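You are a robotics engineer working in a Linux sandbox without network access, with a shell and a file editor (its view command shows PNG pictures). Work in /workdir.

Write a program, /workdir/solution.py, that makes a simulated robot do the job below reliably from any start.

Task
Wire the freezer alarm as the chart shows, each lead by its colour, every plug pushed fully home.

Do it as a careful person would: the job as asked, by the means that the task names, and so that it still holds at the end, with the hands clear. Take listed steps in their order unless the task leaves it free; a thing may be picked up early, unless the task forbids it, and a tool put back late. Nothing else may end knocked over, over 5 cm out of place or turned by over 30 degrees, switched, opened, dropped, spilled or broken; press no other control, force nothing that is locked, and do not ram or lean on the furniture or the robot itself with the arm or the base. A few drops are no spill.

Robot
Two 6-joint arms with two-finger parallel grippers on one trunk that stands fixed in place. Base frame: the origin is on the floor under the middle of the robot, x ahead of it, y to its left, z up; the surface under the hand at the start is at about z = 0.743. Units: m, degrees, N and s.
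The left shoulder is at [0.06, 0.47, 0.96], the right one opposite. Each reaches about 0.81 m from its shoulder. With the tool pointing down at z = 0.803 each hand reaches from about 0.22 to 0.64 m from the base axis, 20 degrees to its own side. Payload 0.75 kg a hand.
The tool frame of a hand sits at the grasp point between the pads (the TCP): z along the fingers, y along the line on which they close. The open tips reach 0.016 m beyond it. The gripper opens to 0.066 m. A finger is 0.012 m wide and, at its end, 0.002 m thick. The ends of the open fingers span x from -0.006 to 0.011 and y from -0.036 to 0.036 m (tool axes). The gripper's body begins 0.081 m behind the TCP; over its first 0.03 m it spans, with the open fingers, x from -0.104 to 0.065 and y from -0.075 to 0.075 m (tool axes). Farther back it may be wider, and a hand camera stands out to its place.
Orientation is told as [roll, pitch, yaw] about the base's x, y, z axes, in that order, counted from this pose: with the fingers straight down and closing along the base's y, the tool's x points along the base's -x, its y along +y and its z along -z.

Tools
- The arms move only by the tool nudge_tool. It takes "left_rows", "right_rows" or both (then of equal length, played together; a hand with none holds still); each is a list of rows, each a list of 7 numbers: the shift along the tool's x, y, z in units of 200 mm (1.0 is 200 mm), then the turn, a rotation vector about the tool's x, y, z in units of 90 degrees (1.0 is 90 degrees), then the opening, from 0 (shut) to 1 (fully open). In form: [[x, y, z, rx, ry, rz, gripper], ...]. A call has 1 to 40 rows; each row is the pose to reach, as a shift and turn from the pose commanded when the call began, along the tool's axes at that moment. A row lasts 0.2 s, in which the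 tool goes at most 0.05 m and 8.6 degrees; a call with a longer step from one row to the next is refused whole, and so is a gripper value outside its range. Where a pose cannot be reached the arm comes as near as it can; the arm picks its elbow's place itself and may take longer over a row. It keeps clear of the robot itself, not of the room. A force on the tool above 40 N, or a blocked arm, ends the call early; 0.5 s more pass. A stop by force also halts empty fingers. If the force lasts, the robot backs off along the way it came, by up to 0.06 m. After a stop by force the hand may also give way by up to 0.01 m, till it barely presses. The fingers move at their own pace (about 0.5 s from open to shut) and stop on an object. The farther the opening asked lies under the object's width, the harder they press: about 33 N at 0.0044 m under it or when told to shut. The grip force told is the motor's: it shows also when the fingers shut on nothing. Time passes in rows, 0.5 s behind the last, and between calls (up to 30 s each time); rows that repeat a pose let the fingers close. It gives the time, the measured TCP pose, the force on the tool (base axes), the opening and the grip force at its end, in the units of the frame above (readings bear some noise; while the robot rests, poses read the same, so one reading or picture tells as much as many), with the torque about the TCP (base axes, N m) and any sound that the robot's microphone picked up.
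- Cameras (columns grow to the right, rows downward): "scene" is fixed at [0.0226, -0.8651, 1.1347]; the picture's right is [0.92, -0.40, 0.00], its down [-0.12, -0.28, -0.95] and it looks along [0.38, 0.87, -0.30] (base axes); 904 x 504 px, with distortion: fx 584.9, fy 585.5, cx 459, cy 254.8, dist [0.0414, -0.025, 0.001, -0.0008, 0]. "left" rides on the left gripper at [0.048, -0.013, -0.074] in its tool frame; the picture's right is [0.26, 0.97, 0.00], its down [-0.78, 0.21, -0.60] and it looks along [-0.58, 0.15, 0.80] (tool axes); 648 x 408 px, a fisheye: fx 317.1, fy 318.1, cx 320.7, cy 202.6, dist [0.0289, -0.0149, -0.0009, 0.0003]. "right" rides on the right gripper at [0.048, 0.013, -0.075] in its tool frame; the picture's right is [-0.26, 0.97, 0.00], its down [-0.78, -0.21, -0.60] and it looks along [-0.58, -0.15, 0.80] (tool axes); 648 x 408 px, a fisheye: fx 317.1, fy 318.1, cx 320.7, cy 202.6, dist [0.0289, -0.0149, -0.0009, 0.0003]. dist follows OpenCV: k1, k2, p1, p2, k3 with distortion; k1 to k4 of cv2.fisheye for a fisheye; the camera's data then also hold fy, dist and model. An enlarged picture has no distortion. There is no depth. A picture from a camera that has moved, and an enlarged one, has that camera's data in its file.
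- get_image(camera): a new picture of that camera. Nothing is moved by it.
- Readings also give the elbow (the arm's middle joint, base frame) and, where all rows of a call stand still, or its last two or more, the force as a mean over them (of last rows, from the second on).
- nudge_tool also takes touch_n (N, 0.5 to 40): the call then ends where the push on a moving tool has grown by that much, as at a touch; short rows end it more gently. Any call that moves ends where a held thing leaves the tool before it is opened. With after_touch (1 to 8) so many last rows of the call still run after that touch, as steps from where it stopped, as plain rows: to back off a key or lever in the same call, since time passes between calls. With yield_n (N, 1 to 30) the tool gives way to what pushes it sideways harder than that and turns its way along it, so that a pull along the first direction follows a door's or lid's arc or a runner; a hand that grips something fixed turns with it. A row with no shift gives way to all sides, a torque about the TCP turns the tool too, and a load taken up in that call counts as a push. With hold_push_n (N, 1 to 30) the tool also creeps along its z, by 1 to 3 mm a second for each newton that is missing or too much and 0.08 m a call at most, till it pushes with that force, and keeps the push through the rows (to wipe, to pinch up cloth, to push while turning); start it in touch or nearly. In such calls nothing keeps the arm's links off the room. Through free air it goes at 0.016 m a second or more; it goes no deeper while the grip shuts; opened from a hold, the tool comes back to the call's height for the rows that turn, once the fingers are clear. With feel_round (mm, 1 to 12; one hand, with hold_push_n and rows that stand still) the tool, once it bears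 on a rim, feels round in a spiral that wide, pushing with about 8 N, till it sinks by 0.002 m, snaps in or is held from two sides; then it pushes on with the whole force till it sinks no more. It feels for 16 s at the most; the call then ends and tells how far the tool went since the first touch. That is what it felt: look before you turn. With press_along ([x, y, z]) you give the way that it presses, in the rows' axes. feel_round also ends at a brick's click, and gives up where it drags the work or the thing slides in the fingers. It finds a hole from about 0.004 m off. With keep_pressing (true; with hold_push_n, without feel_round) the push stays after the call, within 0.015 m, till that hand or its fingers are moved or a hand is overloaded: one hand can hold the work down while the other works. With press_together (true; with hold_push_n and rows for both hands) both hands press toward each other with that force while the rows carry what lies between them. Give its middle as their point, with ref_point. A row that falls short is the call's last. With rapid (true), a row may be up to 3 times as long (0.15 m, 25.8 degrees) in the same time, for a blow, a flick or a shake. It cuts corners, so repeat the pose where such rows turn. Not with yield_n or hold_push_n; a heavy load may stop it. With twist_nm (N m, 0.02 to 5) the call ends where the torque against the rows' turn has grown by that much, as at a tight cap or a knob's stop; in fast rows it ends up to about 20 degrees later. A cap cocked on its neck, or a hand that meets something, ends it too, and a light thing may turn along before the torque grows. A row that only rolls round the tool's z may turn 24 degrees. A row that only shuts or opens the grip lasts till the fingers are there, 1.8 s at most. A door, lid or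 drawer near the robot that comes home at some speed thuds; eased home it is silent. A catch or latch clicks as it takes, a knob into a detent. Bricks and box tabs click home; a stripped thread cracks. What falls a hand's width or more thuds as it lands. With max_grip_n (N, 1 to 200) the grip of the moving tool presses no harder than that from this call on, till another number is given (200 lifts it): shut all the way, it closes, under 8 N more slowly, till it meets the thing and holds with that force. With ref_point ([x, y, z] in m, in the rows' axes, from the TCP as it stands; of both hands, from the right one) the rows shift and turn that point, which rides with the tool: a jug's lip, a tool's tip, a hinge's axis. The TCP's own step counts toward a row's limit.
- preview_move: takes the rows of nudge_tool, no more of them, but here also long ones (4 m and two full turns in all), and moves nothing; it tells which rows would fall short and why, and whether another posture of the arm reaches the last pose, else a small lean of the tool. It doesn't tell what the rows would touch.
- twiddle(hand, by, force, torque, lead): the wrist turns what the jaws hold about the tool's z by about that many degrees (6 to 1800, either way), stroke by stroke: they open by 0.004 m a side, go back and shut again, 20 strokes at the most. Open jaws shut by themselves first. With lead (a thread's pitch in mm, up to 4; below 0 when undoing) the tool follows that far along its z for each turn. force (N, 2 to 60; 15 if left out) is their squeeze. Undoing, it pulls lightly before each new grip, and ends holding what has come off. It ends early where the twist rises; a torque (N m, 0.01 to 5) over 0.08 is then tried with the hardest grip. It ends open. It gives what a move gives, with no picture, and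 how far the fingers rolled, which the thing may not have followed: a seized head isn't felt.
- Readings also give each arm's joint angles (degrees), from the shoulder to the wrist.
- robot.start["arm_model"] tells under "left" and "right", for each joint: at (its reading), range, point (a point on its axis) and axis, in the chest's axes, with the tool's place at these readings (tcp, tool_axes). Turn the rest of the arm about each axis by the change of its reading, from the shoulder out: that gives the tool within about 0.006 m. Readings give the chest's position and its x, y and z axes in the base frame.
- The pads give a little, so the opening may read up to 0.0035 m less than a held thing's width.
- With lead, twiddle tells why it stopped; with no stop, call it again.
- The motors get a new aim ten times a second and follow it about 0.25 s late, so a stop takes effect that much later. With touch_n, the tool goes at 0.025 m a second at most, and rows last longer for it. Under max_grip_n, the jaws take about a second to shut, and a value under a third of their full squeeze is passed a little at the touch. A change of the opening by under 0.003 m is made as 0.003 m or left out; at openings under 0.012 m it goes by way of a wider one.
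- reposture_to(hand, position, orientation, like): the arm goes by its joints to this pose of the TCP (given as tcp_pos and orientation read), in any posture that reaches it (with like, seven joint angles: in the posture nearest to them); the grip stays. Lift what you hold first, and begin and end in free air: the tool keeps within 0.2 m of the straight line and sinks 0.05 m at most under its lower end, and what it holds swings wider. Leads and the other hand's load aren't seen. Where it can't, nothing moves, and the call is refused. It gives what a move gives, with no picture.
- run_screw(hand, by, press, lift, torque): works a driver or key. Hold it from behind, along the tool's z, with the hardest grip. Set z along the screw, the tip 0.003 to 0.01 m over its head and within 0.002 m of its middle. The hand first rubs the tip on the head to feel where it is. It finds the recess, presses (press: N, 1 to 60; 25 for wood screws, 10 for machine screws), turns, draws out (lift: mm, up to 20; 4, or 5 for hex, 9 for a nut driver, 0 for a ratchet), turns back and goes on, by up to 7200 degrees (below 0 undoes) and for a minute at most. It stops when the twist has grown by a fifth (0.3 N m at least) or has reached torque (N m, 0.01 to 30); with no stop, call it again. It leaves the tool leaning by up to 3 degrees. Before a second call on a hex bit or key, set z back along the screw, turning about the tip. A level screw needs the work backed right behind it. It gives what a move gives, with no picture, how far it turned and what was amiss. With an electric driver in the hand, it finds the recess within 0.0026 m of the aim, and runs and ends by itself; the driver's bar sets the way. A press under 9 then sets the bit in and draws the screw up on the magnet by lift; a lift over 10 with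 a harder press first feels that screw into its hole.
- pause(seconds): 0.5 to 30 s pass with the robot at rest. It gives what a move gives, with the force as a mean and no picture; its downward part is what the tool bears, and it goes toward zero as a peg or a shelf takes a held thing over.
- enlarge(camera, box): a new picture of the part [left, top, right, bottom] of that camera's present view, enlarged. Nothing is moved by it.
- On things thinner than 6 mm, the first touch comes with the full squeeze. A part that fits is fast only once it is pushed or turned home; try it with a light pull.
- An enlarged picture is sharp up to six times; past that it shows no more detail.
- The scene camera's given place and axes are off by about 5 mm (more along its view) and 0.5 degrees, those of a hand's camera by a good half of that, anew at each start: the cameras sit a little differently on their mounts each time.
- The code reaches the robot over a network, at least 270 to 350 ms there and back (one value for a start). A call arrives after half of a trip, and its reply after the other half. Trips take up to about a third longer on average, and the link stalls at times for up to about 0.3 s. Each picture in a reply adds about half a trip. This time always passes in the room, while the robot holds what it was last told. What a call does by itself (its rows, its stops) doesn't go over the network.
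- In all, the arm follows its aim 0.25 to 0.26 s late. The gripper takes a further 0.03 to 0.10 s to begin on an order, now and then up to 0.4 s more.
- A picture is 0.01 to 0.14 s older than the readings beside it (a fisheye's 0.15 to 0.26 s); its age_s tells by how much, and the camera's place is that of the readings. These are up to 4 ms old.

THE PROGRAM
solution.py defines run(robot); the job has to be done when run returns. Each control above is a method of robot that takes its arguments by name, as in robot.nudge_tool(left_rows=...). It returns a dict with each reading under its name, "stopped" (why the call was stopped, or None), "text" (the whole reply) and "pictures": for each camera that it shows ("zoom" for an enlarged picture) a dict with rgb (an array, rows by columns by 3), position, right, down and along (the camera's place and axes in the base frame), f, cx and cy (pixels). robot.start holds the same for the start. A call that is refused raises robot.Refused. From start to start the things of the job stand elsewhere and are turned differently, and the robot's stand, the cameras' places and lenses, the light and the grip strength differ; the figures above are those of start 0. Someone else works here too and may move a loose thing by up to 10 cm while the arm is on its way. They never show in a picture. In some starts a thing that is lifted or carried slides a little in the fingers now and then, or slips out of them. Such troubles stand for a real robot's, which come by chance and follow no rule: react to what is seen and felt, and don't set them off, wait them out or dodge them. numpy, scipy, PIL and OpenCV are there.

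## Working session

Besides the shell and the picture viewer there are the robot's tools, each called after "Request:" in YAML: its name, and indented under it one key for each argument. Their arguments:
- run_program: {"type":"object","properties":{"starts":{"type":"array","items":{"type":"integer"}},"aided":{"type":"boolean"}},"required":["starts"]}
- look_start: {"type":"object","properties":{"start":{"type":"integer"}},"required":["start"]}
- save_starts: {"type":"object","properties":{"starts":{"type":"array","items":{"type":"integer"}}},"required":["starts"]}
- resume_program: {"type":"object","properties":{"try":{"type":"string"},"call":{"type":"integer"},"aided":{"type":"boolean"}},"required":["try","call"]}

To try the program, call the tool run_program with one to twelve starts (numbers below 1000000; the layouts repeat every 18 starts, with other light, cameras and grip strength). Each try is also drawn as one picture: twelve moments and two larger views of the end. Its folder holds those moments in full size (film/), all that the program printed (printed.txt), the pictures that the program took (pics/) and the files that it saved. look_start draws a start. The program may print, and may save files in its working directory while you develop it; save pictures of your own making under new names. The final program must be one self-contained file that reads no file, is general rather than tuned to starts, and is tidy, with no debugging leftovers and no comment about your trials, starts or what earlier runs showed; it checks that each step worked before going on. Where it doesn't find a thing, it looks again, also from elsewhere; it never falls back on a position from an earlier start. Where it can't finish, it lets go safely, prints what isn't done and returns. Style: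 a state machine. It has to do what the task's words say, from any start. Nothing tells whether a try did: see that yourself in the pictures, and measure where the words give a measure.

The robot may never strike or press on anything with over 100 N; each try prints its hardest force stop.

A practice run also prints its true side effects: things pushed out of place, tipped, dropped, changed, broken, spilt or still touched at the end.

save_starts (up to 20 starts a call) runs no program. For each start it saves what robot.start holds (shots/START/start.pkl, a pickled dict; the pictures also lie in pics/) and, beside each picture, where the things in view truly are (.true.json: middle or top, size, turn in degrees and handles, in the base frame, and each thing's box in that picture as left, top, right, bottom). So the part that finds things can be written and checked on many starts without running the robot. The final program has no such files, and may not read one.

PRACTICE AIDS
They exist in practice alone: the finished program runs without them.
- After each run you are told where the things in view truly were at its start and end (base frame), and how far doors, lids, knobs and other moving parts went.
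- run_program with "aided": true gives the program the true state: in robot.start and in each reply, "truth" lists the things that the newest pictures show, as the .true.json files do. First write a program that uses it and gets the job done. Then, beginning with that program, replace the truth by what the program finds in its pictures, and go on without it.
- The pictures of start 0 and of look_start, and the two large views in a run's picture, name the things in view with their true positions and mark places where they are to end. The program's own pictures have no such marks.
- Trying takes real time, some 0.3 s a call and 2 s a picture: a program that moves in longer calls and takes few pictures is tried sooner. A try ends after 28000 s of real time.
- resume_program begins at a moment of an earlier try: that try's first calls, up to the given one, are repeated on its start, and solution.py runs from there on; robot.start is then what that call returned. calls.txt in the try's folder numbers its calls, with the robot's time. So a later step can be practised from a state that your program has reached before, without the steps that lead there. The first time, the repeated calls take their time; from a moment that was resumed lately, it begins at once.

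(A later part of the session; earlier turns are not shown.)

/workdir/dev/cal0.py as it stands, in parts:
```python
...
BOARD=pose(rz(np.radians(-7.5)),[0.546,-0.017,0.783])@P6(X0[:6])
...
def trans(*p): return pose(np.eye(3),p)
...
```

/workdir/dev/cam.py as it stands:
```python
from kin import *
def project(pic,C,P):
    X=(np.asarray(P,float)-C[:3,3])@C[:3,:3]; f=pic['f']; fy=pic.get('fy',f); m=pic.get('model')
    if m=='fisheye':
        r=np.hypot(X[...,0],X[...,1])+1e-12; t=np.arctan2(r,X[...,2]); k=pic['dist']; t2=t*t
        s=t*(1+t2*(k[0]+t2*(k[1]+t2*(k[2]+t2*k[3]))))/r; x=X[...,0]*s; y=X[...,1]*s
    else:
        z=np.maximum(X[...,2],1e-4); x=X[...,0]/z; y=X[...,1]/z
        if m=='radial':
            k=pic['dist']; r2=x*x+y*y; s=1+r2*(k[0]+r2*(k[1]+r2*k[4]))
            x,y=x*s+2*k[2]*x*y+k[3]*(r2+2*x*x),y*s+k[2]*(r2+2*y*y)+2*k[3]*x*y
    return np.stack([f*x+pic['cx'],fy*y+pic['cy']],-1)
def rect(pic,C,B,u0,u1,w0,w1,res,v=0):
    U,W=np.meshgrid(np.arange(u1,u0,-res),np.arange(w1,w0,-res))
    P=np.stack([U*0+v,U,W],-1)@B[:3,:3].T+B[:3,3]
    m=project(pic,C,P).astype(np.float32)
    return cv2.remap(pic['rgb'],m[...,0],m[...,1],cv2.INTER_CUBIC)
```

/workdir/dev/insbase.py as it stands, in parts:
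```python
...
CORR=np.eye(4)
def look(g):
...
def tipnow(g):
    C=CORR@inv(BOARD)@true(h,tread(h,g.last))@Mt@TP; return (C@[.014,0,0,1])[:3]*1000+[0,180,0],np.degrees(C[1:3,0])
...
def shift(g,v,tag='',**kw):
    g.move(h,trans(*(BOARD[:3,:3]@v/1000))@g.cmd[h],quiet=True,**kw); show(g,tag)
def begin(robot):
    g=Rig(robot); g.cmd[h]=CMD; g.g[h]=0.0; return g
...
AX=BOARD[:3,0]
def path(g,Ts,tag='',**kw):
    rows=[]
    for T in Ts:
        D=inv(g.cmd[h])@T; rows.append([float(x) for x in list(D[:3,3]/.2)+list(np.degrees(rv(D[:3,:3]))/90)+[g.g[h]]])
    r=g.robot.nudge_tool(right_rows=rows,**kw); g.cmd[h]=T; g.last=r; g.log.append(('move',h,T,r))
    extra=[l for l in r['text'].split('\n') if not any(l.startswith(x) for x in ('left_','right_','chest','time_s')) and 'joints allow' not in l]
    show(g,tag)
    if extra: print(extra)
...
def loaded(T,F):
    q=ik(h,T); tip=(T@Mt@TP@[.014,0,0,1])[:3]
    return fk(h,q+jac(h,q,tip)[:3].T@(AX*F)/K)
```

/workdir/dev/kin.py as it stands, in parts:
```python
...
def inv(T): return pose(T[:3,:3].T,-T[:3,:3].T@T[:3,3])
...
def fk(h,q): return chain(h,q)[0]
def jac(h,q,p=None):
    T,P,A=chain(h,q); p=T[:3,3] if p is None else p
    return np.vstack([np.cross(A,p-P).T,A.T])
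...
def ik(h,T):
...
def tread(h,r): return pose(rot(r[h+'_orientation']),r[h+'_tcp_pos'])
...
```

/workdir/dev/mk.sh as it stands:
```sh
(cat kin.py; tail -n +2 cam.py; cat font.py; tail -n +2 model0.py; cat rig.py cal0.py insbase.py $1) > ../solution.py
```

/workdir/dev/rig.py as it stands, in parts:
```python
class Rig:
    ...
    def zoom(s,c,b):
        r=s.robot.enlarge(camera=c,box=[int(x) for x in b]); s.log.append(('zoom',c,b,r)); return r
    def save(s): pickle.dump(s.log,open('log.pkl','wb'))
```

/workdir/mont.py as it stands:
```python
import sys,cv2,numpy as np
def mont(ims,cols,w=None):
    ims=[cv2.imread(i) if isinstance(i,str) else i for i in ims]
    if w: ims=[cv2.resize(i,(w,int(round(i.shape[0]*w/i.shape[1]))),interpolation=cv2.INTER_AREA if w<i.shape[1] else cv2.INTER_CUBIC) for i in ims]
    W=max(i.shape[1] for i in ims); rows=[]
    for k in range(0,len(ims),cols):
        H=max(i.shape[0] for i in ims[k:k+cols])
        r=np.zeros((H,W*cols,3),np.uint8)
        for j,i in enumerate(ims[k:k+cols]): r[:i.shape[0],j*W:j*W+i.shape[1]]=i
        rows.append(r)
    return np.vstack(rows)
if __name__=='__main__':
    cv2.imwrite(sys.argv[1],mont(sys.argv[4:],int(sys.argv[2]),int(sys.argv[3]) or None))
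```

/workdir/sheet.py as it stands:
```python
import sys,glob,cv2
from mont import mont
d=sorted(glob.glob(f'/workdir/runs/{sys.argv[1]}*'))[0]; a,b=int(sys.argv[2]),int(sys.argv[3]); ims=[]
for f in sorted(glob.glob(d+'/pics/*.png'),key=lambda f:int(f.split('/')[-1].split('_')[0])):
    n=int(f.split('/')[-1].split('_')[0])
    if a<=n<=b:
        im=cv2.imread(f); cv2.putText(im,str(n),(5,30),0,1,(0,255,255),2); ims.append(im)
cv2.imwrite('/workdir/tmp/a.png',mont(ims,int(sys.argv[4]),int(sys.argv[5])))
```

View /workdir/tmp/a.png

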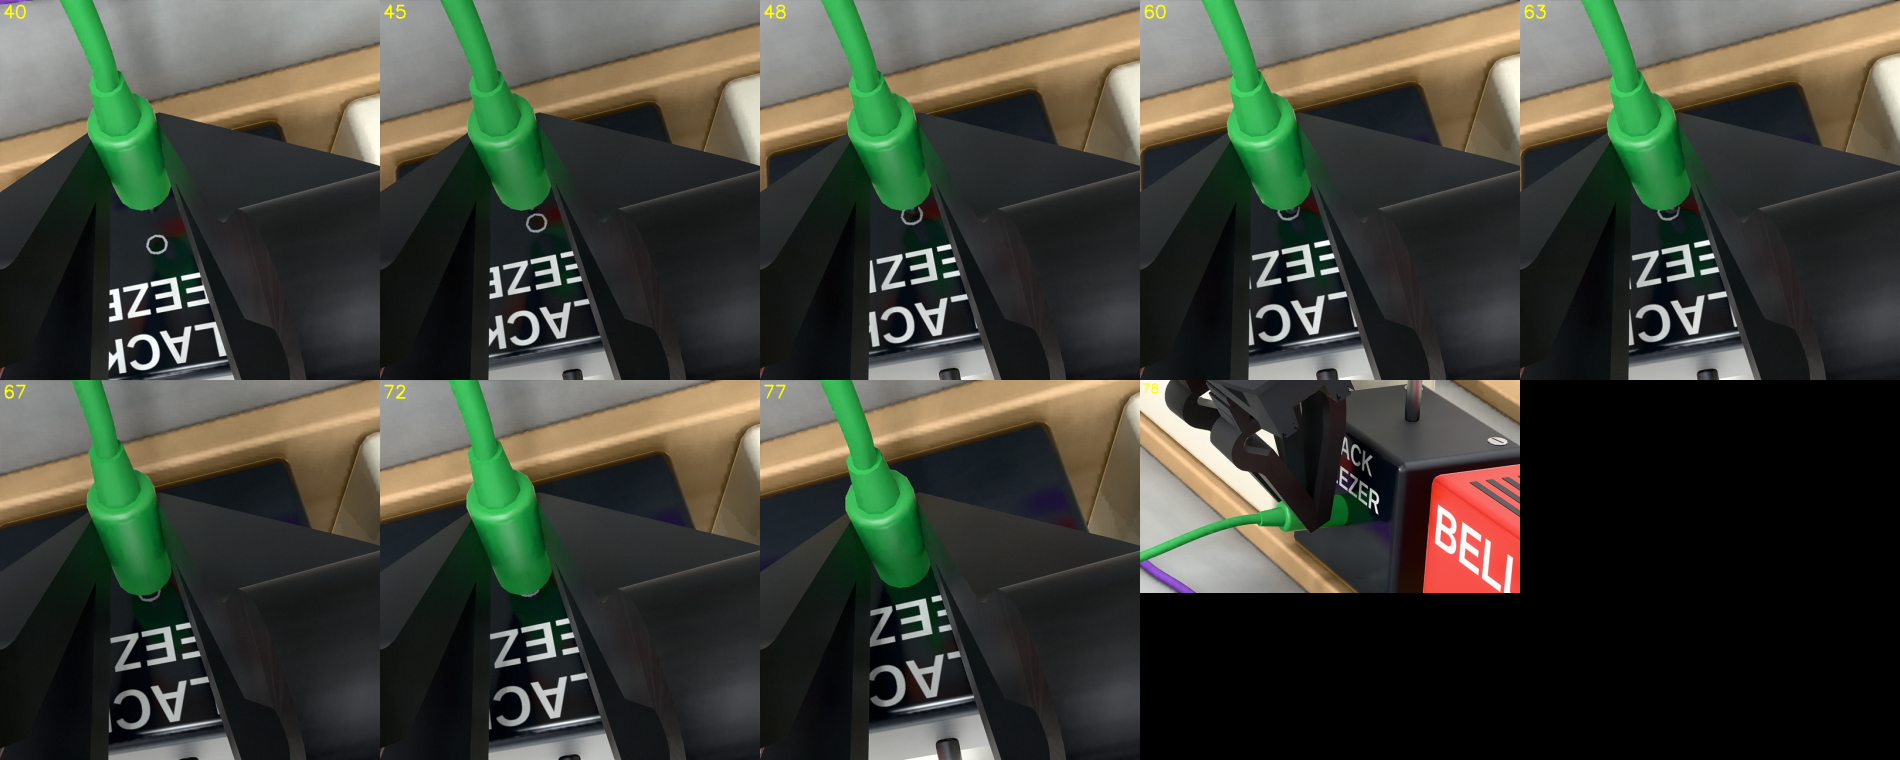

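```bash
cd /workdir/dev; cat >> insbase.py <<'E'
WID=np.radians([.33,1.5,.85,.4,.42,.5])
class Band:
    def __init__(s,g):
        s.g=g; s.mid=np.radians([0,-.3,0,0,0,0]); s.q=ik(h,tread(h,g.last)); s.note()
    def note(s):
        q=ik(h,tread(h,s.g.last)); lag=ik(h,s.g.cmd[h])-q; dq=q-s.q; s.q=q; s.lag=lag
        w=np.clip((abs(dq)-np.radians([.03,.04,.06,.1,.08,.12]))/np.radians(.15),0,.8)
        s.mid+=w*(lag-np.sign(dq)*WID/2-s.mid); s.mid=np.clip(s.mid,lag-WID/2,lag+WID/2)
    def step(s,goal,tag=''):
        g=s.g; e=BOARD[:3,:3]@(goal-tipnow(g)[0])/1000; tip=(tread(h,g.last)@Mt@TP@[.014,0,0,1])[:3]
        Jt=jac(h,s.q,tip)[:3]; Ji=np.linalg.inv(jac(h,s.q))[:,:3]; D=e.copy()
        for k in range(300):
            x=s.lag+Ji@D-s.mid; r=e-Jt@(x-np.clip(x,-WID/2,WID/2))
            if np.linalg.norm(r)<1e-4: break
            D+=.5*r
        n=int(np.linalg.norm(D)/.003)+1; T=g.cmd[h]
        path(g,[trans(*(D*(k+1)/n))@T for k in range(n)],f'{tag} {goal}'); s.note()
E
cat > e9.py <<'E'
def run(robot):
    g=begin(robot); look(g); b=Band(g); bias=np.array([1.3,-.6,-.3])
    for dy,dz in ((0,0),(1,0),(-1,0),(0,1),(0,-1),(2,0),(-2,0),(0,2),(0,-2)):
        print('OFFSET',dy,dz)
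        t=tipnow(g)[0]; b.step(np.array([-10,t[1],t[2]]))
        for x in (-8,-6,-4,-2.5,-1,0,1,2,3,4):
            b.step(bias+[x,dy,dz])
            if x==-4: look(g)
            if tipnow(g)[0][0]<bias[0]+x-1.2 and x>0: break
        look(g)
    g.save()
E
sh mk.sh e9.py
```

```text
(no output)
```

Request:
resume_program:
  try: "007_start0"
  call: 31

```text
start 0: the program ran to its end; ended at 170 s after 109 calls; force stops 0; side effects: fa green lead b is still touched; picture: runs/010_start0/film.png
truly, at the start (base frame, m): green lead middle [0.351, -0.156, 0.746]; green plug middle [0.368, 0.098, 0.749], turned -4.0 degrees; green plug middle [0.334, -0.409, 0.749], turned 176.0 degrees; yellow lead middle [0.437, 0.157, 0.746]; yellow plug middle [0.468, 0.369, 0.749], turned -8.0 degrees; yellow plug middle [0.406, -0.055, 0.749], turned 172.0 degrees; purple lead middle [0.46, -0.188, 0.746]; purple plug middle [0.478, 0.065, 0.749], turned -4.0 degrees; purple plug middle [0.444, -0.441, 0.749], turned 176.0 degrees; orange lead middle [0.351, 0.079, 0.746]; orange plug middle [0.426, 0.373, 0.749], turned -14.0 degrees; orange plug middle [0.276, -0.216, 0.749], turned 166.0 degrees; red lead middle [0.463, -0.021, 0.746]; red plug middle [0.522, 0.224, 0.749], turned -14.0 degrees; red plug middle [0.403, -0.266, 0.749], turned 166.0 degrees
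truly, at the end (base frame, m): green lead middle [0.359, -0.051, 0.754]; green plug middle [0.392, 0.176, 0.749], turned -20.0 degrees; green plug middle [0.494, -0.194, 0.786], turned -97.0 degrees; yellow lead middle [0.437, 0.157, 0.746]; yellow plug middle [0.468, 0.369, 0.749], turned -8.0 degrees; yellow plug middle [0.406, -0.055, 0.749], turned 172.0 degrees; purple lead middle [0.46, -0.188, 0.746]; purple plug middle [0.478, 0.065, 0.749], turned -4.0 degrees; purple plug middle [0.444, -0.441, 0.749], turned 176.0 degrees; orange lead middle [0.344, 0.081, 0.746]; orange plug middle [0.426, 0.373, 0.749], turned -14.0 degrees; orange plug middle [0.274, -0.213, 0.749], turned -180.0 degrees; red lead middle [0.463, -0.021, 0.746]; red plug middle [0.522, 0.224, 0.749], turned -14.0 degrees; red plug middle [0.403, -0.266, 0.749], turned 166.0 degrees; wiring chart middle [0.819, -0.045, 0.924], turned -98.0 degrees
 [-3.34 -4.03  1.8 ] 0.0115
91  [-2.7 -0.6  1.7] tip [-3.17  0.04  2.66] [-0.96  1.62] lag [-0.26  0.39 -0.18 -0.35 -0.24 -0.01] F [-4.38 -4.56  3.  ] 0.0115
  LOOK tip [-2.55  0.12  3.04] pred [-2.68  0.38  3.04] dir [-0.84  1.89] inhand [-11.71   0.86  25.43] [28.86 -0.36] 268 0.16
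93  [-1.2 -0.6  1.7] tip [-0.58 -0.15  1.94] [-1.03  1.97] lag [-0.23  0.32 -0.01 -0.47 -0.26  0.08] F [-4.71 -4.3   1.7 ] 0.0115
94  [ 0.3 -0.6  1.7] tip [ 0.08 -0.48  0.95] [-1.08  1.97] lag [-0.25  0.26 -0.1  -0.3  -0.1  -0.22] F [-3.44 -4.05  2.4 ] 0.0115
95  [ 1.3 -0.6  1.7] tip [ 0.93 -1.12  1.35] [-0.88  1.95] lag [-0.24  0.28 -0.16 -0.28 -0.11  0.01] F [-4.88 -4.62  2.  ] 0.0115
96  [ 2.3 -0.6  1.7] tip [ 1.51 -0.1   1.84] [-0.83  1.95] lag [-0.32  0.34 -0.17 -0.33 -0.1   0.  ] F [-6.07 -5.57  2.2 ] 0.0115
97  [ 3.3 -0.6  1.7] tip [1.76 0.49 1.24] [-0.73  1.95] lag [-0.54  0.34 -0.29 -0.19 -0.07 -0.26] F [-6.75 -5.76  0.9 ] 0.0115
  LOOK tip [1.69 0.71 1.63] pred [1.55 0.56 1.61] dir [-0.76  1.91] inhand [-11.62   0.88  25.27] [28.98 -0.37] 253 0.21
OFFSET 0 -2
99  [-10.     0.67   1.31] tip [-7.71 -2.15  0.67] [-1.08  1.47] lag [ 0.14 -1.29  0.68 -0.44  0.06  0.36] F [ 5.94  5.86 -5.6 ] 0.0115
100  [-6.7 -0.6 -2.3] tip [-6.25  0.35  0.07] [-1.23  2.02] lag [ 0.08  0.46 -0.2  -0.43 -0.25  0.3 ] F [-3.29 -4.43  2.3 ] 0.0115
101  [-4.7 -0.6 -2.3] tip [-4.19 -0.33 -2.54] [-0.87  2.56] lag [-0.23  0.37  0.76 -0.52 -0.3   0.45] F [0.23 0.63 3.3 ] 0.0115
102  [-2.7 -0.6 -2.3] tip [-3.22 -1.18 -3.46] [-0.82  2.23] lag [-0.24  0.31 -0.23  0.11  0.23 -0.32] F [-4.85 -4.82  2.6 ] 0.0115
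  LOOK tip [-3.23 -1.03 -3.16] pred [-3.2  -1.01 -3.23] dir [-0.47  1.6 ] inhand [-11.57   0.89  25.26] [29.32 -0.41] 303 0.19
104  [-1.2 -0.6 -2.3] tip [-1.17 -0.97 -1.89] [-0.48  1.68] lag [-0.21  0.37 -0.24  0.03  0.15 -0.12] F [-4.12 -5.84  2.8 ] 0.0115
105  [ 0.3 -0.6 -2.3] tip [ 0.18 -0.52 -2.08] [-0.48  1.68] lag [-0.23  0.4  -0.24 -0.    0.12 -0.1 ] F [-4.99 -5.34  1.4 ] 0.0115
106  [ 1.3 -0.6 -2.3] tip [ 1.12 -0.13 -1.87] [-0.53  1.68] lag [-0.28  0.44 -0.21 -0.07  0.1  -0.15] F [-4.04 -5.73  1.5 ] 0.0115
107  [ 2.3 -0.6 -2.3] tip [ 1.54 -0.27 -2.27] [-0.48  1.67] lag [-0.38  0.48 -0.28 -0.02  0.02 -0.2 ] F [-5.41 -5.19  2.7 ] 0.0115
108  [ 3.3 -0.6 -2.3] tip [ 1.48 -0.09 -2.44] [-0.53  1.58] lag [-0.55  0.59 -0.48 -0.08  0.04 -0.43] F [-7.81 -6.19  4.2 ] 0.0115
  LOOK tip [ 1.82  0.23 -2.06] pred [ 1.96  0.33 -2.08] dir [-0.7   2.09] inhand [-11.68   0.86  25.38] [28.94 -0.37] 281 0.18
```

```bash
cd /workdir; sed -e 's/lag.*F/F/' -e 's/ 0.0115//' -e 's/  */ /g' -e 's/pred.*dir/dir/' runs/010_start0/printed.txt | cut -c1-110
```

```text
 LOOK tip [-9.02 1.03 -5.77] dir [-1.2 1.64] inhand [-11.72 0.82 25.6 ] [29.26 -0.48] 338 0.15
OFFSET 0 0
2 [-10. 0.89 -6.26] tip [-9.36 1.5 -5.46] [-1.38 1.66] F [-3.32 -4.13 0.5 ]
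3 [-6.7 -0.6 -0.3] tip [-6.32 -0.08 -1.3 ] [-0.79 0.82] F [-0.41 0.86 -5.1 ]
4 [-4.7 -0.6 -0.3] tip [-4.92 -0.45 0.11] [-0.85 0.82] F [-0.57 -0.27 -4.4 ]
5 [-2.7 -0.6 -0.3] tip [-3.36 -1.13 -1.02] [-0.94 1.48] F [ 3.35 4.74 -0.8 ]
 LOOK tip [-3.67 -1.08 -0.79] dir [-0.54 0.97] inhand [-11.49 0.89 25.29] [29.65 -0.46] 291 0.17
7 [-1.2 -0.6 -0.3] tip [-0.8 0.77 1.87] [-0.6 1.33] F [-3.7 -4.38 2.5 ]
8 [ 0.3 -0.6 -0.3] tip [ 0.27 -0.84 0.02] [-0.75 1.22] F [-4.33 -4.15 3.8 ]
9 [ 1.3 -0.6 -0.3] tip [ 1.64 -0.08 -0.98] [-0.75 1.32] F [-4.62 -5.1 2.2 ]
10 [ 2.3 -0.6 -0.3] tip [ 2.1 -0.58 -0.19] [-0.61 0.87] F [-1.88 -3.55 -1.4 ]
11 [ 3.3 -0.6 -0.3] tip [ 3.11 -0.86 -0.58] [-0.65 1.31] F [0.82 3.22 1.9 ]
12 [ 4.3 -0.6 -0.3] tip [ 3.43 -0.57 -0.36] [-0.6 1.21] F [-4.89 -5.33 1.8 ]
13 [ 5.3 -0.6 -0.3] tip [ 4.19 -0.25 -0.35] [-0.7 1.21] F [-8.02 -6.92 4.3 ]
 LOOK tip [ 4.16 -0.28 -0.08] dir [-1.03 1.19] inhand [-11.42 0.88 25.2 ] [29.56 -0.45] 251 0.19
OFFSET 1 0
15 [-10. -0.13 -0.29] tip [-8.47 -0.92 -1.34] [-1.13 0.75] F [ 4.74 4.91 -5.6 ]
16 [-6.7 0.4 -0.3] tip [-5.86 0.29 0.06] [-0.93 1.17] F [-3.06 -3.8 1.8 ]
17 [-4.7 0.4 -0.3] tip [-4.77 1.4 1.34] [-1.03 1.28] F [-5.25 -5.68 2.9 ]
18 [-2.7 0.4 -0.3] tip [-1.79 -0.13 -0.51] [-1.28 1.29] F [-4.78 -4.61 3.3 ]
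 LOOK tip [-1.61 0.07 -0.37] dir [-1.02 1.7 ] inhand [-11.66 0.86 25.46] [29.17 -0.4 ] 284 0.17
20 [-1.2 0.4 -0.3] tip [-0.95 0.52 -0.35] [-1.08 1.79] F [-3.21 -5.93 2.3 ]
21 [ 0.3 0.4 -0.3] tip [0.06 0.6 0.23] [-0.93 1.88] F [-3.7 -4.38 1.9 ]
22 [ 1.3 0.4 -0.3] tip [ 0.86 -0.28 -0.36] [-0.98 1.88] F [-5.42 -5.09 1.9 ]
23 [ 2.3 0.4 -0.3] tip [ 2.36 0.6 -0.26] [-0.83 1.87] F [-5.31 -5.18 2.7 ]
24 [ 3.3 0.4 -0.3] tip [ 2.29 0.44 -1.05] [-0.88 1.87] F [-5.27 -3.87 3.2 ]
25 [ 4.3 0.4 -0.3] tip [ 2.37 0.4 -1.26] [-1.13 1.57] F [-9.52 -8.71 3.9 ]
 LOOK tip [ 2.39 0.37 -1.06] dir [-1.3 1.54] inhand [-11.67 0.84 25.47] [29.07 -0.4 ] 267 0.2
OFFSET -1 0
27 [-10. 0.27 -1.16] tip [-7.21 0.08 -1.77] [-1.14 1.27] F [ 5.15 5.66 -5.3 ]
28 [-6.7 -1.6 -0.3] tip [-6.65 -1.36 -0.4 ] [-1.09 1.36] F [ 4.99 6.15 -5.3 ]
29 [-4.7 -1.6 -0.3] tip [-5.24 -2.05 -0.77] [-0.98 1.68] F [ 2.4 4.32 -1.3 ]
30 [-2.7 -1.6 -0.3] tip [-2.23 -0.93 1.39] [-0.94 1.89] F [-2.95 -4.69 0.9 ]
 LOOK tip [-2.43 -0.62 1.58] dir [-0.75 1.41] inhand [-11.46 0.89 25.19] [29.47 -0.47] 277 0.18
32 [-1.2 -1.6 -0.3] tip [-0.83 -0.69 0.89] [-0.87 1.51] F [-4.62 -5.1 2.4 ]
33 [ 0.3 -1.6 -0.3] tip [ 0.31 -1.99 0.31] [-1.02 1.5 ] F [-4.4 -4.36 2.3 ]
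34 [ 1.3 -1.6 -0.3] tip [ 2.17 -0.62 -0.78] [-0.92 1.5 ] F [-4.03 -4.92 1.5 ]
35 [ 2.3 -1.6 -0.3] tip [ 1.91 -2.1 -0.21] [-0.78 0.72] F [-1.15 -0.44 -4.4 ]
36 [ 3.3 -1.6 -0.3] tip [ 2.38 -1.39 -1.23] [-0.82 1.28] F [ 2.21 3.39 -0.4 ]
37 [ 4.3 -1.6 -0.3] tip [ 3.49 -1.16 -0.31] [-0.63 1.16] F [-4.25 -3.14 -0.9 ]
38 [ 5.3 -1.6 -0.3] tip [ 4.14 -0.76 -0.2 ] [-0.78 1.17] F [-6.38 -5.51 2. ]
 LOOK tip [ 4.15 -0.41 0.19] dir [-0.74 1.23] inhand [-11.46 0.87 25.21] [29.37 -0.45] 251 0.19
OFFSET 0 1
40 [-10. -0.62 -0.01] tip [-7.37 -3.99 -0.11] [-1.13 0.94] F [ 5.78 5.44 -5.1 ]
41 [-6.7 -0.6 0.7] tip [-6.43 -0.04 2.28] [-1.29 1.49] F [-3.8 -4.39 2.8 ]
42 [-4.7 -0.6 0.7] tip [-4.95 0.37 0.99] [-1.23 1.49] F [-4.55 -3.98 2.1 ]
43 [-2.7 -0.6 0.7] tip [-2.49 -0.11 0.2 ] [-1.14 1.48] F [-3.39 -4.44 2.5 ]
 LOOK tip [-2.06 -0.11 0.43] dir [-0.71 1.68] inhand [-11.65 0.87 25.42] [29.15 -0.38] 281 0.17
45 [-1.2 -0.6 0.7] tip [-1.21 -1.29 0.35] [-0.74 1.72] F [-4.1 -3.52 1.8 ]
46 [ 0.3 -0.6 0.7] tip [ 0.24 -0.62 0.93] [-0.65 1.82] F [-4.29 -4.45 2. ]
47 [ 1.3 -0.6 0.7] tip [ 1.49 -1.04 0.34] [-0.69 1.81] F [-5.39 -4.58 2.9 ]
48 [ 2.3 -0.6 0.7] tip [ 1.99 -0.22 0.64] [-0.65 1.81] F [-5.22 -4.26 2.4 ]
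49 [ 3.3 -0.6 0.7] tip [ 2.51 -0.37 0.45] [-0.65 1.81] F [-5.89 -4.55 1.9 ]
50 [ 4.3 -0.6 0.7] tip [ 3.59 -0.55 -0.02] [-0.6 1.7] F [-6.32 -5.2 2.1 ]
51 [ 5.3 -0.6 0.7] tip [ 4.44 -0.56 -0.19] [-0.6 1.59] F [-6.99 -5.49 2.6 ]
 LOOK tip [ 4.11 -0.27 0.11] dir [-0.83 1.28] inhand [-11.44 0.9 25.15] [29.39 -0.41] 250 0.21
OFFSET 0 -1
53 [-10. -0.49 -0.31] tip [-7.1 -2.54 -0.27] [-1.14 0.89] F [ 5.46 5.6 -5.6 ]
54 [-6.7 -0.6 -1.3] tip [-6.6 0.27 0.31] [-1.28 1.44] F [-3.86 -4.7 2.5 ]
55 [-4.7 -0.6 -1.3] tip [-4.75 -0.03 -0.98] [-1.18 1.44] F [-4.43 -3.36 2.5 ]
56 [-2.7 -0.6 -1.3] tip [-2.69 -0.52 -1.96] [-1.18 1.43] F [-4.08 -3.72 2.1 ]
 LOOK tip [-2.4 -0.13 -1.61] dir [-0.8 1.37] inhand [-11.53 0.9 25.25] [29.4 -0.41] 294 0.18
58 [-1.2 -0.6 -1.3] tip [-1.79 -1.02 -2.01] [-0.82 1.39] F [-4.03 -4.12 1.4 ]
59 [ 0.3 -0.6 -1.3] tip [ 0.2 -0.39 -0.86] [-0.72 1.59] F [-4.23 -4.14 2.4 ]
60 [ 1.3 -0.6 -1.3] tip [ 1.82 0.14 -0.35] [-0.67 1.59] F [-4.96 -4.73 2.3 ]
61 [ 2.3 -0.6 -1.3] tip [ 1.86 -0.41 -1.62] [-0.72 1.48] F [-3.21 -3.41 2.8 ]
62 [ 3.3 -0.6 -1.3] tip [ 2.29 -0.18 -1.59] [-0.77 1.39] F [-7.28 -7.23 3.2 ]
63 [ 4.3 -0.6 -1.3] tip [ 2.54 -0.08 -1.85] [-0.98 1.29] F [-10.43 -7.82 4.6 ]
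 LOOK tip [ 2.44 -0.07 -1.11] dir [-1.04 1.65] inhand [-11.59 0.87 25.31] [29.14 -0.4 ] 264 0.18
OFFSET 2 0
65 [-10. -0.13 -1.52] tip [-7.21 -2.12 -3.31] [-0.99 1.27] F [ 5.9 5.35 -5.3 ]
66 [-6.7 1.4 -0.3] tip [-6. 1.75 0.42] [-1.15 1.59] F [-3.06 -2.99 -1.7 ]
67 [-4.7 1.4 -0.3] tip [-5.49 1.4 -0.86] [-0.85 1.91] F [2.59 2.73 0.5 ]
68 [-2.7 1.4 -0.3] tip [-2.87 1.69 1.04] [-0.75 1.91] F [-4.32 -5.06 1.6 ]
 LOOK tip [-2.41 1.95 1.36] dir [-0.71 1.6 ] inhand [-11.55 0.86 25.25] [29.26 -0.46] 279 0.18
70 [-1.2 1.4 -0.3] tip [-1.61 1.85 0.32] [-0.86 1.62] F [-4.56 -6.4 1.8 ]
71 [ 0.3 1.4 -0.3] tip [ 0.71 2. -0.29] [-0.86 1.72] F [-4.99 -5.34 2.2 ]
72 [ 1.3 1.4 -0.3] tip [ 0.78 1.91 -0.36] [-0.87 1.61] F [-3.11 -4.21 2.2 ]
73 [ 2.3 1.4 -0.3] tip [ 1.46 1.17 -0.36] [-0.87 1.61] F [-5.79 -6.25 2.7 ]
74 [ 3.3 1.4 -0.3] tip [ 1.47 1.41 -1.6 ] [-0.97 1.41] F [-8.33 -6.86 3.8 ]
 LOOK tip [ 1.57 1.8 -1.06] dir [-0.76 1.19] inhand [-11.57 0.87 25.26] [29.19 -0.42] 273 0.18
OFFSET -2 0
76 [-10. 1.47 -1.32] tip [-7.03 -0.65 -1.44] [-0.86 0.85] F [ 5.15 5.66 -4.8 ]
77 [-6.7 -2.6 -0.3] tip [-6.17 -2.89 -0.56] [-1.01 0.94] F [ 4.08 6.24 -5.6 ]
78 [-4.7 -2.6 -0.3] tip [-5.36 -2.01 -0.63] [-0.71 1.16] F [ 4.25 4.85 -2.6 ]
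79 [-2.7 -2.6 -0.3] tip [-1.64 -1.63 1.9 ] [-0.86 1.47] F [-4.72 -3.4 1.7 ]
 LOOK tip [-1.61 -1.41 2.12] dir [-0.71 1.83] inhand [-11.54 0.88 25.23] [29.18 -0.43] 275 0.17
81 [-1.2 -2.6 -0.3] tip [-1.51 -3.23 -0.72] [-0.79 2.2 ] F [0.39 1.76 3.2 ]
82 [ 0.3 -2.6 -0.3] tip [ 0.49 -2.5 -0.06] [-0.65 1.97] F [-4.73 -5.01 2.6 ]
83 [ 1.3 -2.6 -0.3] tip [ 0.59 -2.49 -0.06] [-0.65 1.96] F [-4.76 -5.62 2. ]
84 [ 2.3 -2.6 -0.3] tip [ 2.3 -1.74 -0.55] [-0.55 1.96] F [-4.98 -5.44 2.1 ]
85 [ 3.3 -2.6 -0.3] tip [ 2.37 -1.76 -0.64] [-0.35 1.84] F [-4.28 -3.74 1.3 ]
86 [ 4.3 -2.6 -0.3] tip [ 2.91 -1.34 -0.44] [-0.25 1.83] F [-5.47 -3.89 2.1 ]
 LOOK tip [ 2.94 -0.83 -0.15] dir [-0.18 1.64] inhand [-11.45 0.91 25.11] [29.29 -0.42] 262 0.18
OFFSET 0 2
88 [-10. -1.02 -0.55] tip [-7.52 -4.04 -1.65] [-0.9 1.09] F [ 5.78 5.44 -5.1 ]
89 [-6.7 -0.6 1.7] tip [-6.37 -0.93 1.72] [-1.11 1.3 ] F [-1.66 -2.92 -2.5 ]
90 [-4.7 -0.6 1.7] tip [-3.98 -0.25 2.67] [-0.91 1.51] F [-3.34 -4.03 1.8 ]
91 [-2.7 -0.6 1.7] tip [-3.17 0.04 2.66] [-0.96 1.62] F [-4.38 -4.56 3. ]
 LOOK tip [-2.55 0.12 3.04] dir [-0.84 1.89] inhand [-11.71 0.86 25.43] [28.86 -0.36] 268 0.16
93 [-1.2 -0.6 1.7] tip [-0.58 -0.15 1.94] [-1.03 1.97] F [-4.71 -4.3 1.7 ]
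94 [ 0.3 -0.6 1.7] tip [ 0.08 -0.48 0.95] [-1.08 1.97] F [-3.44 -4.05 2.4 ]
95 [ 1.3 -0.6 1.7] tip [ 0.93 -1.12 1.35] [-0.88 1.95] F [-4.88 -4.62 2. ]
96 [ 2.3 -0.6 1.7] tip [ 1.51 -0.1 1.84] [-0.83 1.95] F [-6.07 -5.57 2.2 ]
97 [ 3.3 -0.6 1.7] tip [1.76 0.49 1.24] [-0.73 1.95] F [-6.75 -5.76 0.9 ]
 LOOK tip [1.69 0.71 1.63] dir [-0.76 1.91] inhand [-11.62 0.88 25.27] [28.98 -0.37] 253 0.21
OFFSET 0 -2
99 [-10. 0.67 1.31] tip [-7.71 -2.15 0.67] [-1.08 1.47] F [ 5.94 5.86 -5.6 ]
100 [-6.7 -0.6 -2.3] tip [-6.25 0.35 0.07] [-1.23 2.02] F [-3.29 -4.43 2.3 ]
101 [-4.7 -0.6 -2.3] tip [-4.19 -0.33 -2.54] [-0.87 2.56] F [0.23 0.63 3.3 ]
102 [-2.7 -0.6 -2.3] tip [-3.22 -1.18 -3.46] [-0.82 2.23] F [-4.85 -4.82 2.6 ]
 LOOK tip [-3.23 -1.03 -3.16] dir [-0.47 1.6 ] inhand [-11.57 0.89 25.26] [29.32 -0.41] 303 0.19
104 [-1.2 -0.6 -2.3] tip [-1.17 -0.97 -1.89] [-0.48 1.68] F [-4.12 -5.84 2.8 ]
105 [ 0.3 -0.6 -2.3] tip [ 0.18 -0.52 -2.08] [-0.48 1.68] F [-4.99 -5.34 1.4 ]
106 [ 1.3 -0.6 -2.3] tip [ 1.12 -0.13 -1.87] [-0.53 1.68] F [-4.04 -5.73 1.5 ]
107 [ 2.3 -0.6 -2.3] tip [ 1.54 -0.27 -2.27] [-0.48 1.67] F [-5.41 -5.19 2.7 ]
108 [ 3.3 -0.6 -2.3] tip [ 1.48 -0.09 -2.44] [-0.53 1.58] F [-7.81 -6.19 4.2 ]
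 LOOK tip [ 1.82 0.23 -2.06] dir [-0.7 2.09] inhand [-11.68 0.86 25.38] [28.94 -0.37] 281 0.18
```

```bash
cd /workdir/dev; tail -n +30 ../runs/010_start0/calls.txt | head -20 | tr '\n' ';'; python3 - <<'E'
import pickle
L=pickle.load(open('../runs/010_start0/log.pkl','rb'))
open('e10.py','w').write(f'''
K=np.array([82,255,270,65,250,20.])
def run(robot):
    global CORR
    g=begin(robot); g.cmd[h]=np.array({L[13][2].tolist()}); t0=look(g); t0=tipnow(g)[0]
    T0=tread(h,g.last); lag0=np.radians([-.2,.38,-.22,-.3,0,-.1]); F=0; x=0
    for k in range(30):
        q=ik(h,trans(*(AX*.001*(x+1)))@T0)+lag0
        path(g,[loaded(fk(h,q),F)],F)
        xn=tipnow(g)[0][0]-t0[0]
        if 'snap' in g.last['text']: break
        if xn<x+.6: F+=1.5
        x=xn
    print(g.last.keys()); look(g)
    q=ik(h,tread(h,g.last)); path(g,[fk(h,(q+ik(h,g.cmd[h]))/2),fk(h,q+np.radians([0,-.3,0,-.2,0,0]))],'relax'); look(g)
    g.g[h]=.35; path(g,[g.cmd[h]]*2,'open'); look(g)
    shift(g,[-10,0,10]); look(g)
    g.zoom('scene',[540,280,630,340])
    g.save()
''')
E
sh mk.sh e10.py
```

```text
30 41.0 s nudge_tool;31 42.2 s nudge_tool;32 42.5 s enlarge;33 44.1 s nudge_tool;34 46.1 s nudge_tool;35 47.1 s nudge_tool;36 48.8 s nudge_tool;37 49.1 s enlarge;38 50.6 s nudge_tool;39 51.6 s nudge_tool;40 52.7 s nudge_tool;41 54.1 s nudge_tool;42 55.5 s nudge_tool;43 56.8 s nudge_tool;44 57.8 s nudge_tool;45 58.1 s enlarge;46 60.7 s nudge_tool;47 62.3 s nudge_tool;48 63.3 s nudge_tool;49 64.3 s nudge_tool;
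```

Request:
resume_program:
  try: "010_start0"
  call: 44

```text
start 0: the program ran to its end; ended at 84 s after 27 calls; force stops 0; side effects: none; picture: runs/011_start0/film.png
truly, at the start (base frame, m): green lead middle [0.351, -0.156, 0.746]; green plug middle [0.368, 0.098, 0.749], turned -4.0 degrees; green plug middle [0.334, -0.409, 0.749], turned 176.0 degrees; yellow lead middle [0.437, 0.157, 0.746]; yellow plug middle [0.468, 0.369, 0.749], turned -8.0 degrees; yellow plug middle [0.406, -0.055, 0.749], turned 172.0 degrees; purple lead middle [0.46, -0.188, 0.746]; purple plug middle [0.478, 0.065, 0.749], turned -4.0 degrees; purple plug middle [0.444, -0.441, 0.749], turned 176.0 degrees; orange lead middle [0.351, 0.079, 0.746]; orange plug middle [0.426, 0.373, 0.749], turned -14.0 degrees; orange plug middle [0.276, -0.216, 0.749], turned 166.0 degrees; red lead middle [0.463, -0.021, 0.746]; red plug middle [0.522, 0.224, 0.749], turned -14.0 degrees; red plug middle [0.403, -0.266, 0.749], turned 166.0 degrees
truly, at the end (base frame, m): green lead middle [0.366, -0.051, 0.755]; green plug middle [0.392, 0.176, 0.749], turned -19.0 degrees; green plug middle [0.506, -0.197, 0.788], turned -96.0 degrees; yellow lead middle [0.437, 0.157, 0.746]; yellow plug middle [0.468, 0.369, 0.749], turned -8.0 degrees; yellow plug middle [0.406, -0.055, 0.749], turned 172.0 degrees; purple lead middle [0.46, -0.188, 0.746]; purple plug middle [0.478, 0.065, 0.749], turned -4.0 degrees; purple plug middle [0.444, -0.441, 0.749], turned 176.0 degrees; orange lead middle [0.344, 0.081, 0.746]; orange plug middle [0.426, 0.373, 0.749], turned -14.0 degrees; orange plug middle [0.274, -0.213, 0.749], turned -180.0 degrees; red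 lead middle [0.463, -0.021, 0.746]; red plug middle [0.522, 0.224, 0.749], turned -14.0 degrees; red plug middle [0.403, -0.266, 0.749], turned 166.0 degrees; wiring chart middle [0.819, -0.045, 0.924], turned -98.0 degrees
-0.69 -0.05] [-0.52  1.6 ] lag [-1.59  0.4  -0.78 -0.84 -0.04  0.38] F [-9.28 -4.05  1.1 ] 0.0115
11 7.5 tip [ 9.22 -0.66 -0.33] [-0.78  1.62] lag [-1.82  0.25 -0.74 -1.    0.09  0.16] F [-12.57  -5.96   2.6 ] 0.0115
12 7.5 tip [ 9.63 -0.75 -0.37] [-0.98  1.42] lag [-1.86  0.27 -0.66 -1.42 -0.12  0.33] F [-13.68  -7.61   2.3 ] 0.0115
13 9.0 tip [ 9.93 -0.82 -0.16] [-0.98  1.41] lag [-2.2   0.27 -0.78 -1.56 -0.14  0.34] F [-12.3   -4.02   1.4 ] 0.0115
14 10.5 tip [10.23 -0.81 -0.17] [-0.83  1.4 ] lag [-2.53  0.23 -0.87 -1.71 -0.15  0.54] F [-14.85  -5.44   3.3 ] 0.0115
15 12.0 tip [10.78 -0.82 -0.14] [-0.93  1.3 ] lag [-2.84  0.15 -0.8  -2.13 -0.3   0.75] F [-16.51  -4.23   2.3 ] 0.0115
16 13.5 tip [11.22 -0.9  -0.14] [-1.13  1.41] lag [-3.26  0.07 -0.89 -1.98 -0.4   0.26] F [-18.45  -6.48   2.4 ] 0.0115
17 15.0 tip [11.56 -0.84 -0.09] [-0.63  1.48] lag [-3.63  0.04 -1.03 -1.92 -0.45  0.67] F [-19.29  -4.57   0.8 ] 0.0115
18 16.5 tip [11.96 -0.88 -0.08] [-0.83  1.49] lag [-3.96  0.01 -1.14 -2.03 -0.39  0.39] F [-20.96  -8.19   2.  ] 0.0115
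19 18.0 tip [14.15 -0.91  0.02] [-0.53  1.46] lag [-4.11 -0.18 -0.89 -2.41 -0.45  1.18] F [-19.28  -4.66  -0.6 ] 0.0115
['heard: snap']
dict_keys(['stopped', 'text', 'time_s', 'left_tcp_pos', 'left_orientation', 'left_contact_force', 'left_torque', 'left_gripper_width', 'left_grasp_force', 'left_joint angles', 'left_elbow', 'right_tcp_pos', 'right_orientation', 'right_contact_force', 'right_torque', 'right_gripper_width', 'right_grasp_force', 'right_joint angles', 'right_elbow', "right joints allow a turn about the tool's z of", 'chest position', 'chest axes', 'heard', 'pictures'])
  LOOK tip [13.83 -0.56  0.04] pred [13.95 -0.55  0.21] dir [-0.47  0.76] inhand [-11.37   0.9   25.16] [29.47 -0.44] 216 0.25
21 relax tip [13.49 -0.61 -0.06] [-0.79  0.85] lag [-0.07 -0.34  0.08 -0.18 -0.1  -0.32] F [-2.11 -1.67  1.2 ] 0.0115
  LOOK tip [13.79 -0.53  0.05] pred [13.55 -0.42  0.09] dir [-0.65  0.65] inhand [-11.3    0.92  25.06] [29.57 -0.41] 216 0.23
23 open tip [12.34 -0.36 -1.51] [-0.23  0.28] lag [-0.04 -0.39  0.08 -0.94 -0.08  0.92] F [-1.45 -2.19 -2.3 ] 0.0237
  LOOK tip [12.63 -0.3   0.37] pred [12.77 -0.46  0.27] dir [-0.42 -0.13] inhand [-12.14   0.85  24.01] [30.28 -1.02] 407 0.21
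25  tip [ 4.34 -1.25  5.  ] [-0.83 -0.08] lag [ 0.12 -1.19  0.42 -0.42  0.06  0.28] F [ 6.61  6.14 -4.4 ] 0.0237
  LOOK tip [12.42 -0.26  0.38] pred [12.22 -0.15  0.25] dir [-0.36 -0.43] inhand [-16.41   1.84  32.13] [30.48 -0.72] 419 0.18
```

```bash
cd /workdir; sed -e 's/  */ /g' runs/011_start0/printed.txt | cut -c1-170 | head -12; python3 sheet.py 011 0 200 3 600
```

```text
 LOOK tip [ 4.5 -0.31 -0.11] pred [ 4.66 -0.4 0.1 ] dir [-0.96 1.58] inhand [-11.65 0.84 25.49] [29.16 -0.4 ] 251 0.2
2 0 tip [ 4.41 -0.35 -0.54] [-1.07 1.65] lag [-0.32 0.44 -0.33 -0.2 -0.06 -0.39] F [-7.64 -6.77 3.9 ] 0.0115
3 1.5 tip [ 4.58 -0.34 -0.54] [-0.72 1.53] lag [-0.56 0.44 -0.43 -0.63 0.03 0.29] F [-7.7 -6.28 4.3 ] 0.0115
4 3.0 tip [ 5.21 -0.73 -0.53] [-0.77 1.52] lag [-0.85 0.36 -0.42 -0.8 -0.09 0.38] F [-8.24 -5.94 3.2 ] 0.0115
5 3.0 tip [ 5.21 -0.73 -0.53] [-0.77 1.52] lag [-0.92 0.41 -0.54 -0.72 -0.08 0.24] F [-8.14 -5.93 2.5 ] 0.0115
6 4.5 tip [ 6.02 -0.48 -0.46] [-0.67 1.62] lag [-1.21 0.3 -0.53 -0.72 -0.03 0.27] F [-7.36 -4.12 2. ] 0.0115
7 4.5 tip [ 6.13 -0.61 -0.34] [-0.97 1.64] lag [-1.29 0.38 -0.67 -0.61 -0.01 -0.26] F [-8.57 -4.87 2.4 ] 0.0115
8 6.0 tip [ 7.15 -0.9 -0.06] [-0.57 1.61] lag [-1.47 0.35 -0.69 -0.91 0.04 0.47] F [-9.14 -4.34 1. ] 0.0115
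9 6.0 tip [ 8.02 -0.7 -0.05] [-0.52 1.6 ] lag [-1.52 0.33 -0.64 -0.93 -0.06 0.55] F [-8.82 -4.5 0.5 ] 0.0115
10 6.0 tip [ 8.12 -0.69 -0.05] [-0.52 1.6 ] lag [-1.59 0.4 -0.78 -0.84 -0.04 0.38] F [-9.28 -4.05 1.1 ] 0.0115
11 7.5 tip [ 9.22 -0.66 -0.33] [-0.78 1.62] lag [-1.82 0.25 -0.74 -1. 0.09 0.16] F [-12.57 -5.96 2.6 ] 0.0115
12 7.5 tip [ 9.63 -0.75 -0.37] [-0.98 1.42] lag [-1.86 0.27 -0.66 -1.42 -0.12 0.33] F [-13.68 -7.61 2.3 ] 0.0115
```

View /workdir/tmp/a.png

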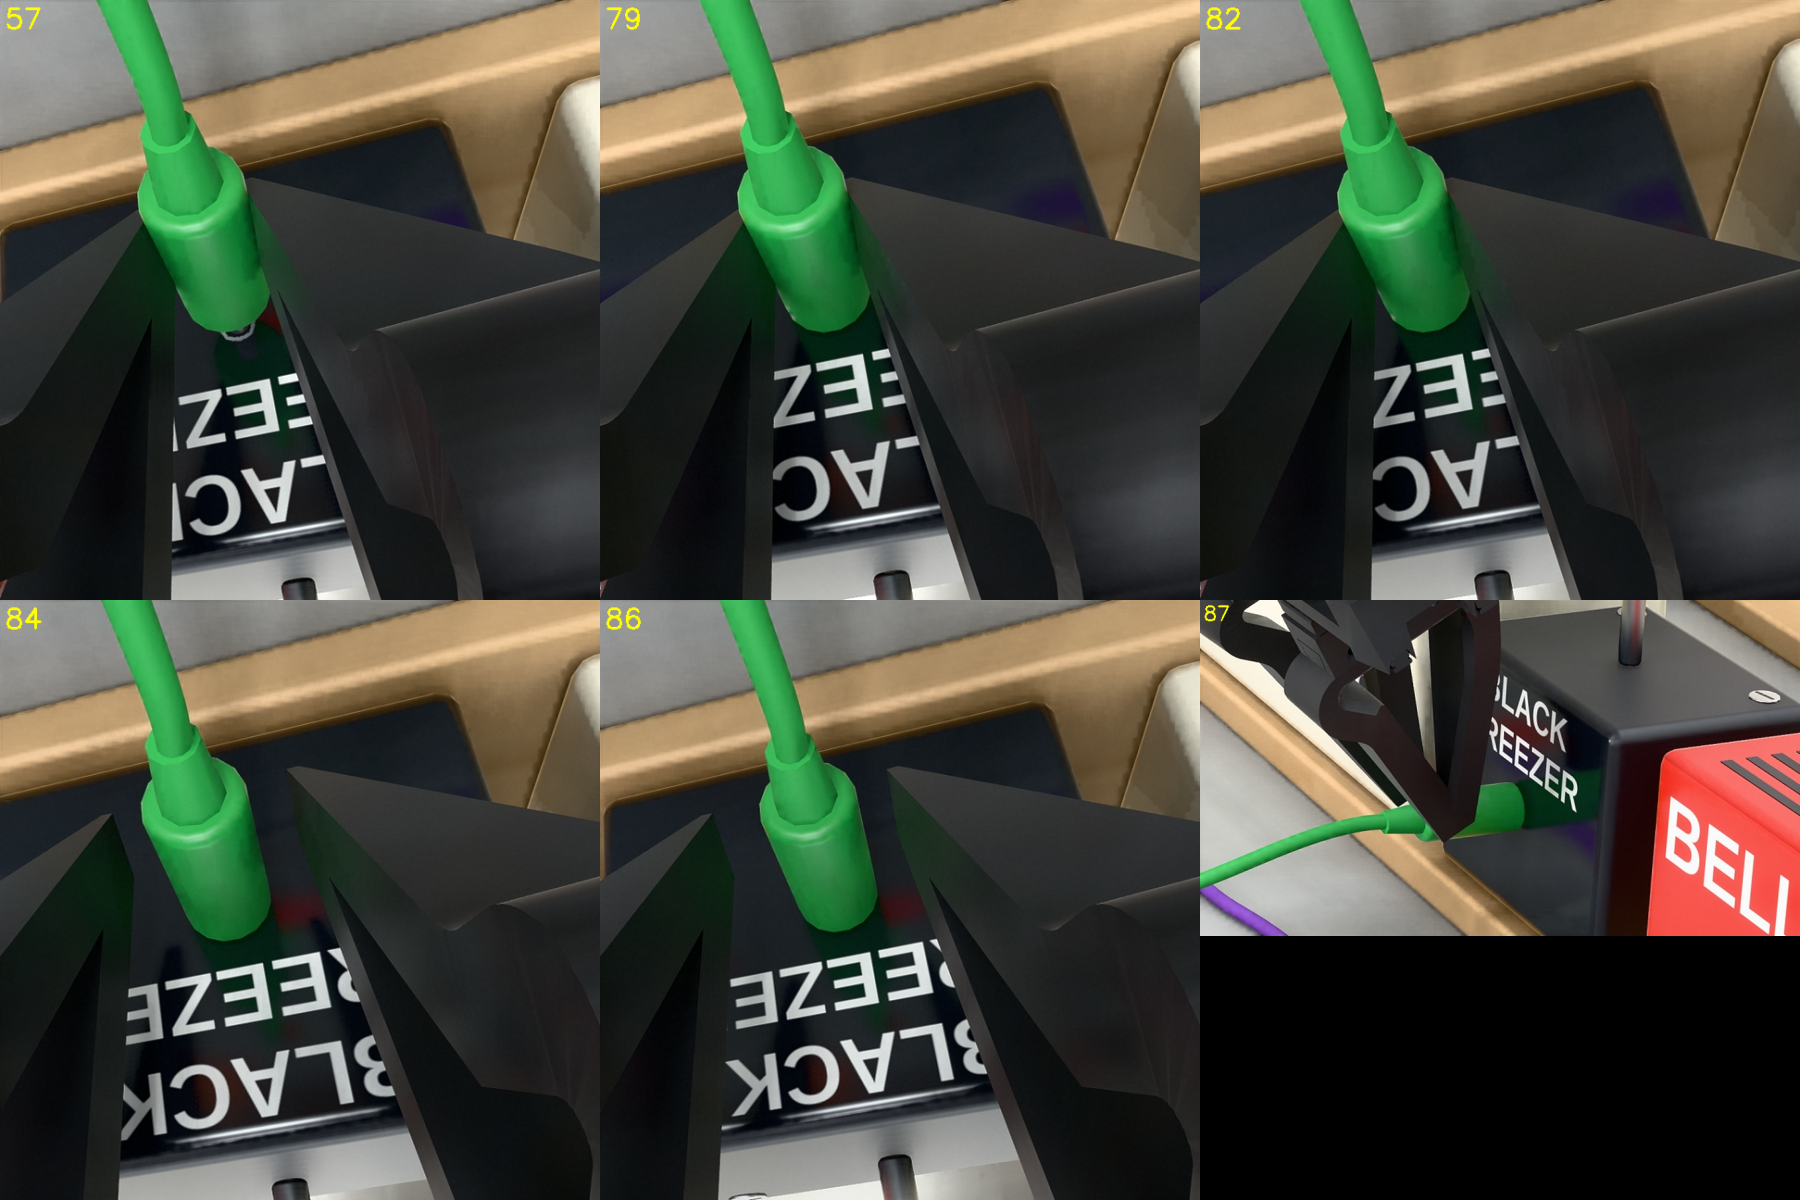

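```bash
cd /workdir/dev; python3 - <<'E'
s=open('e10.py').read()
s=s.replace("if 'snap' in g.last['text']: break","after+=after>0 or 'snap' in g.last['text']\n        if 'heard' in g.last: print(repr(g.last['heard']))\n        if after>7: break").replace("F=0; x=0","F=0; x=0; after=0").replace("F+=1.5","F+=2").replace("xn<x+.6","xn<x+1.5")
s=s.replace("    g.g[h]=.35","    T=g.cmd[h]; path(g,[loaded(T,-4)],'pull'); path(g,[loaded(T,-8)],'pull'); look(g); path(g,[T],'rel')\n    g.g[h]=.35").replace("print(g.last.keys()); ","")
open('e11.py','w').write(s)
E
sh mk.sh e11.py
```

```text
(no output)
```

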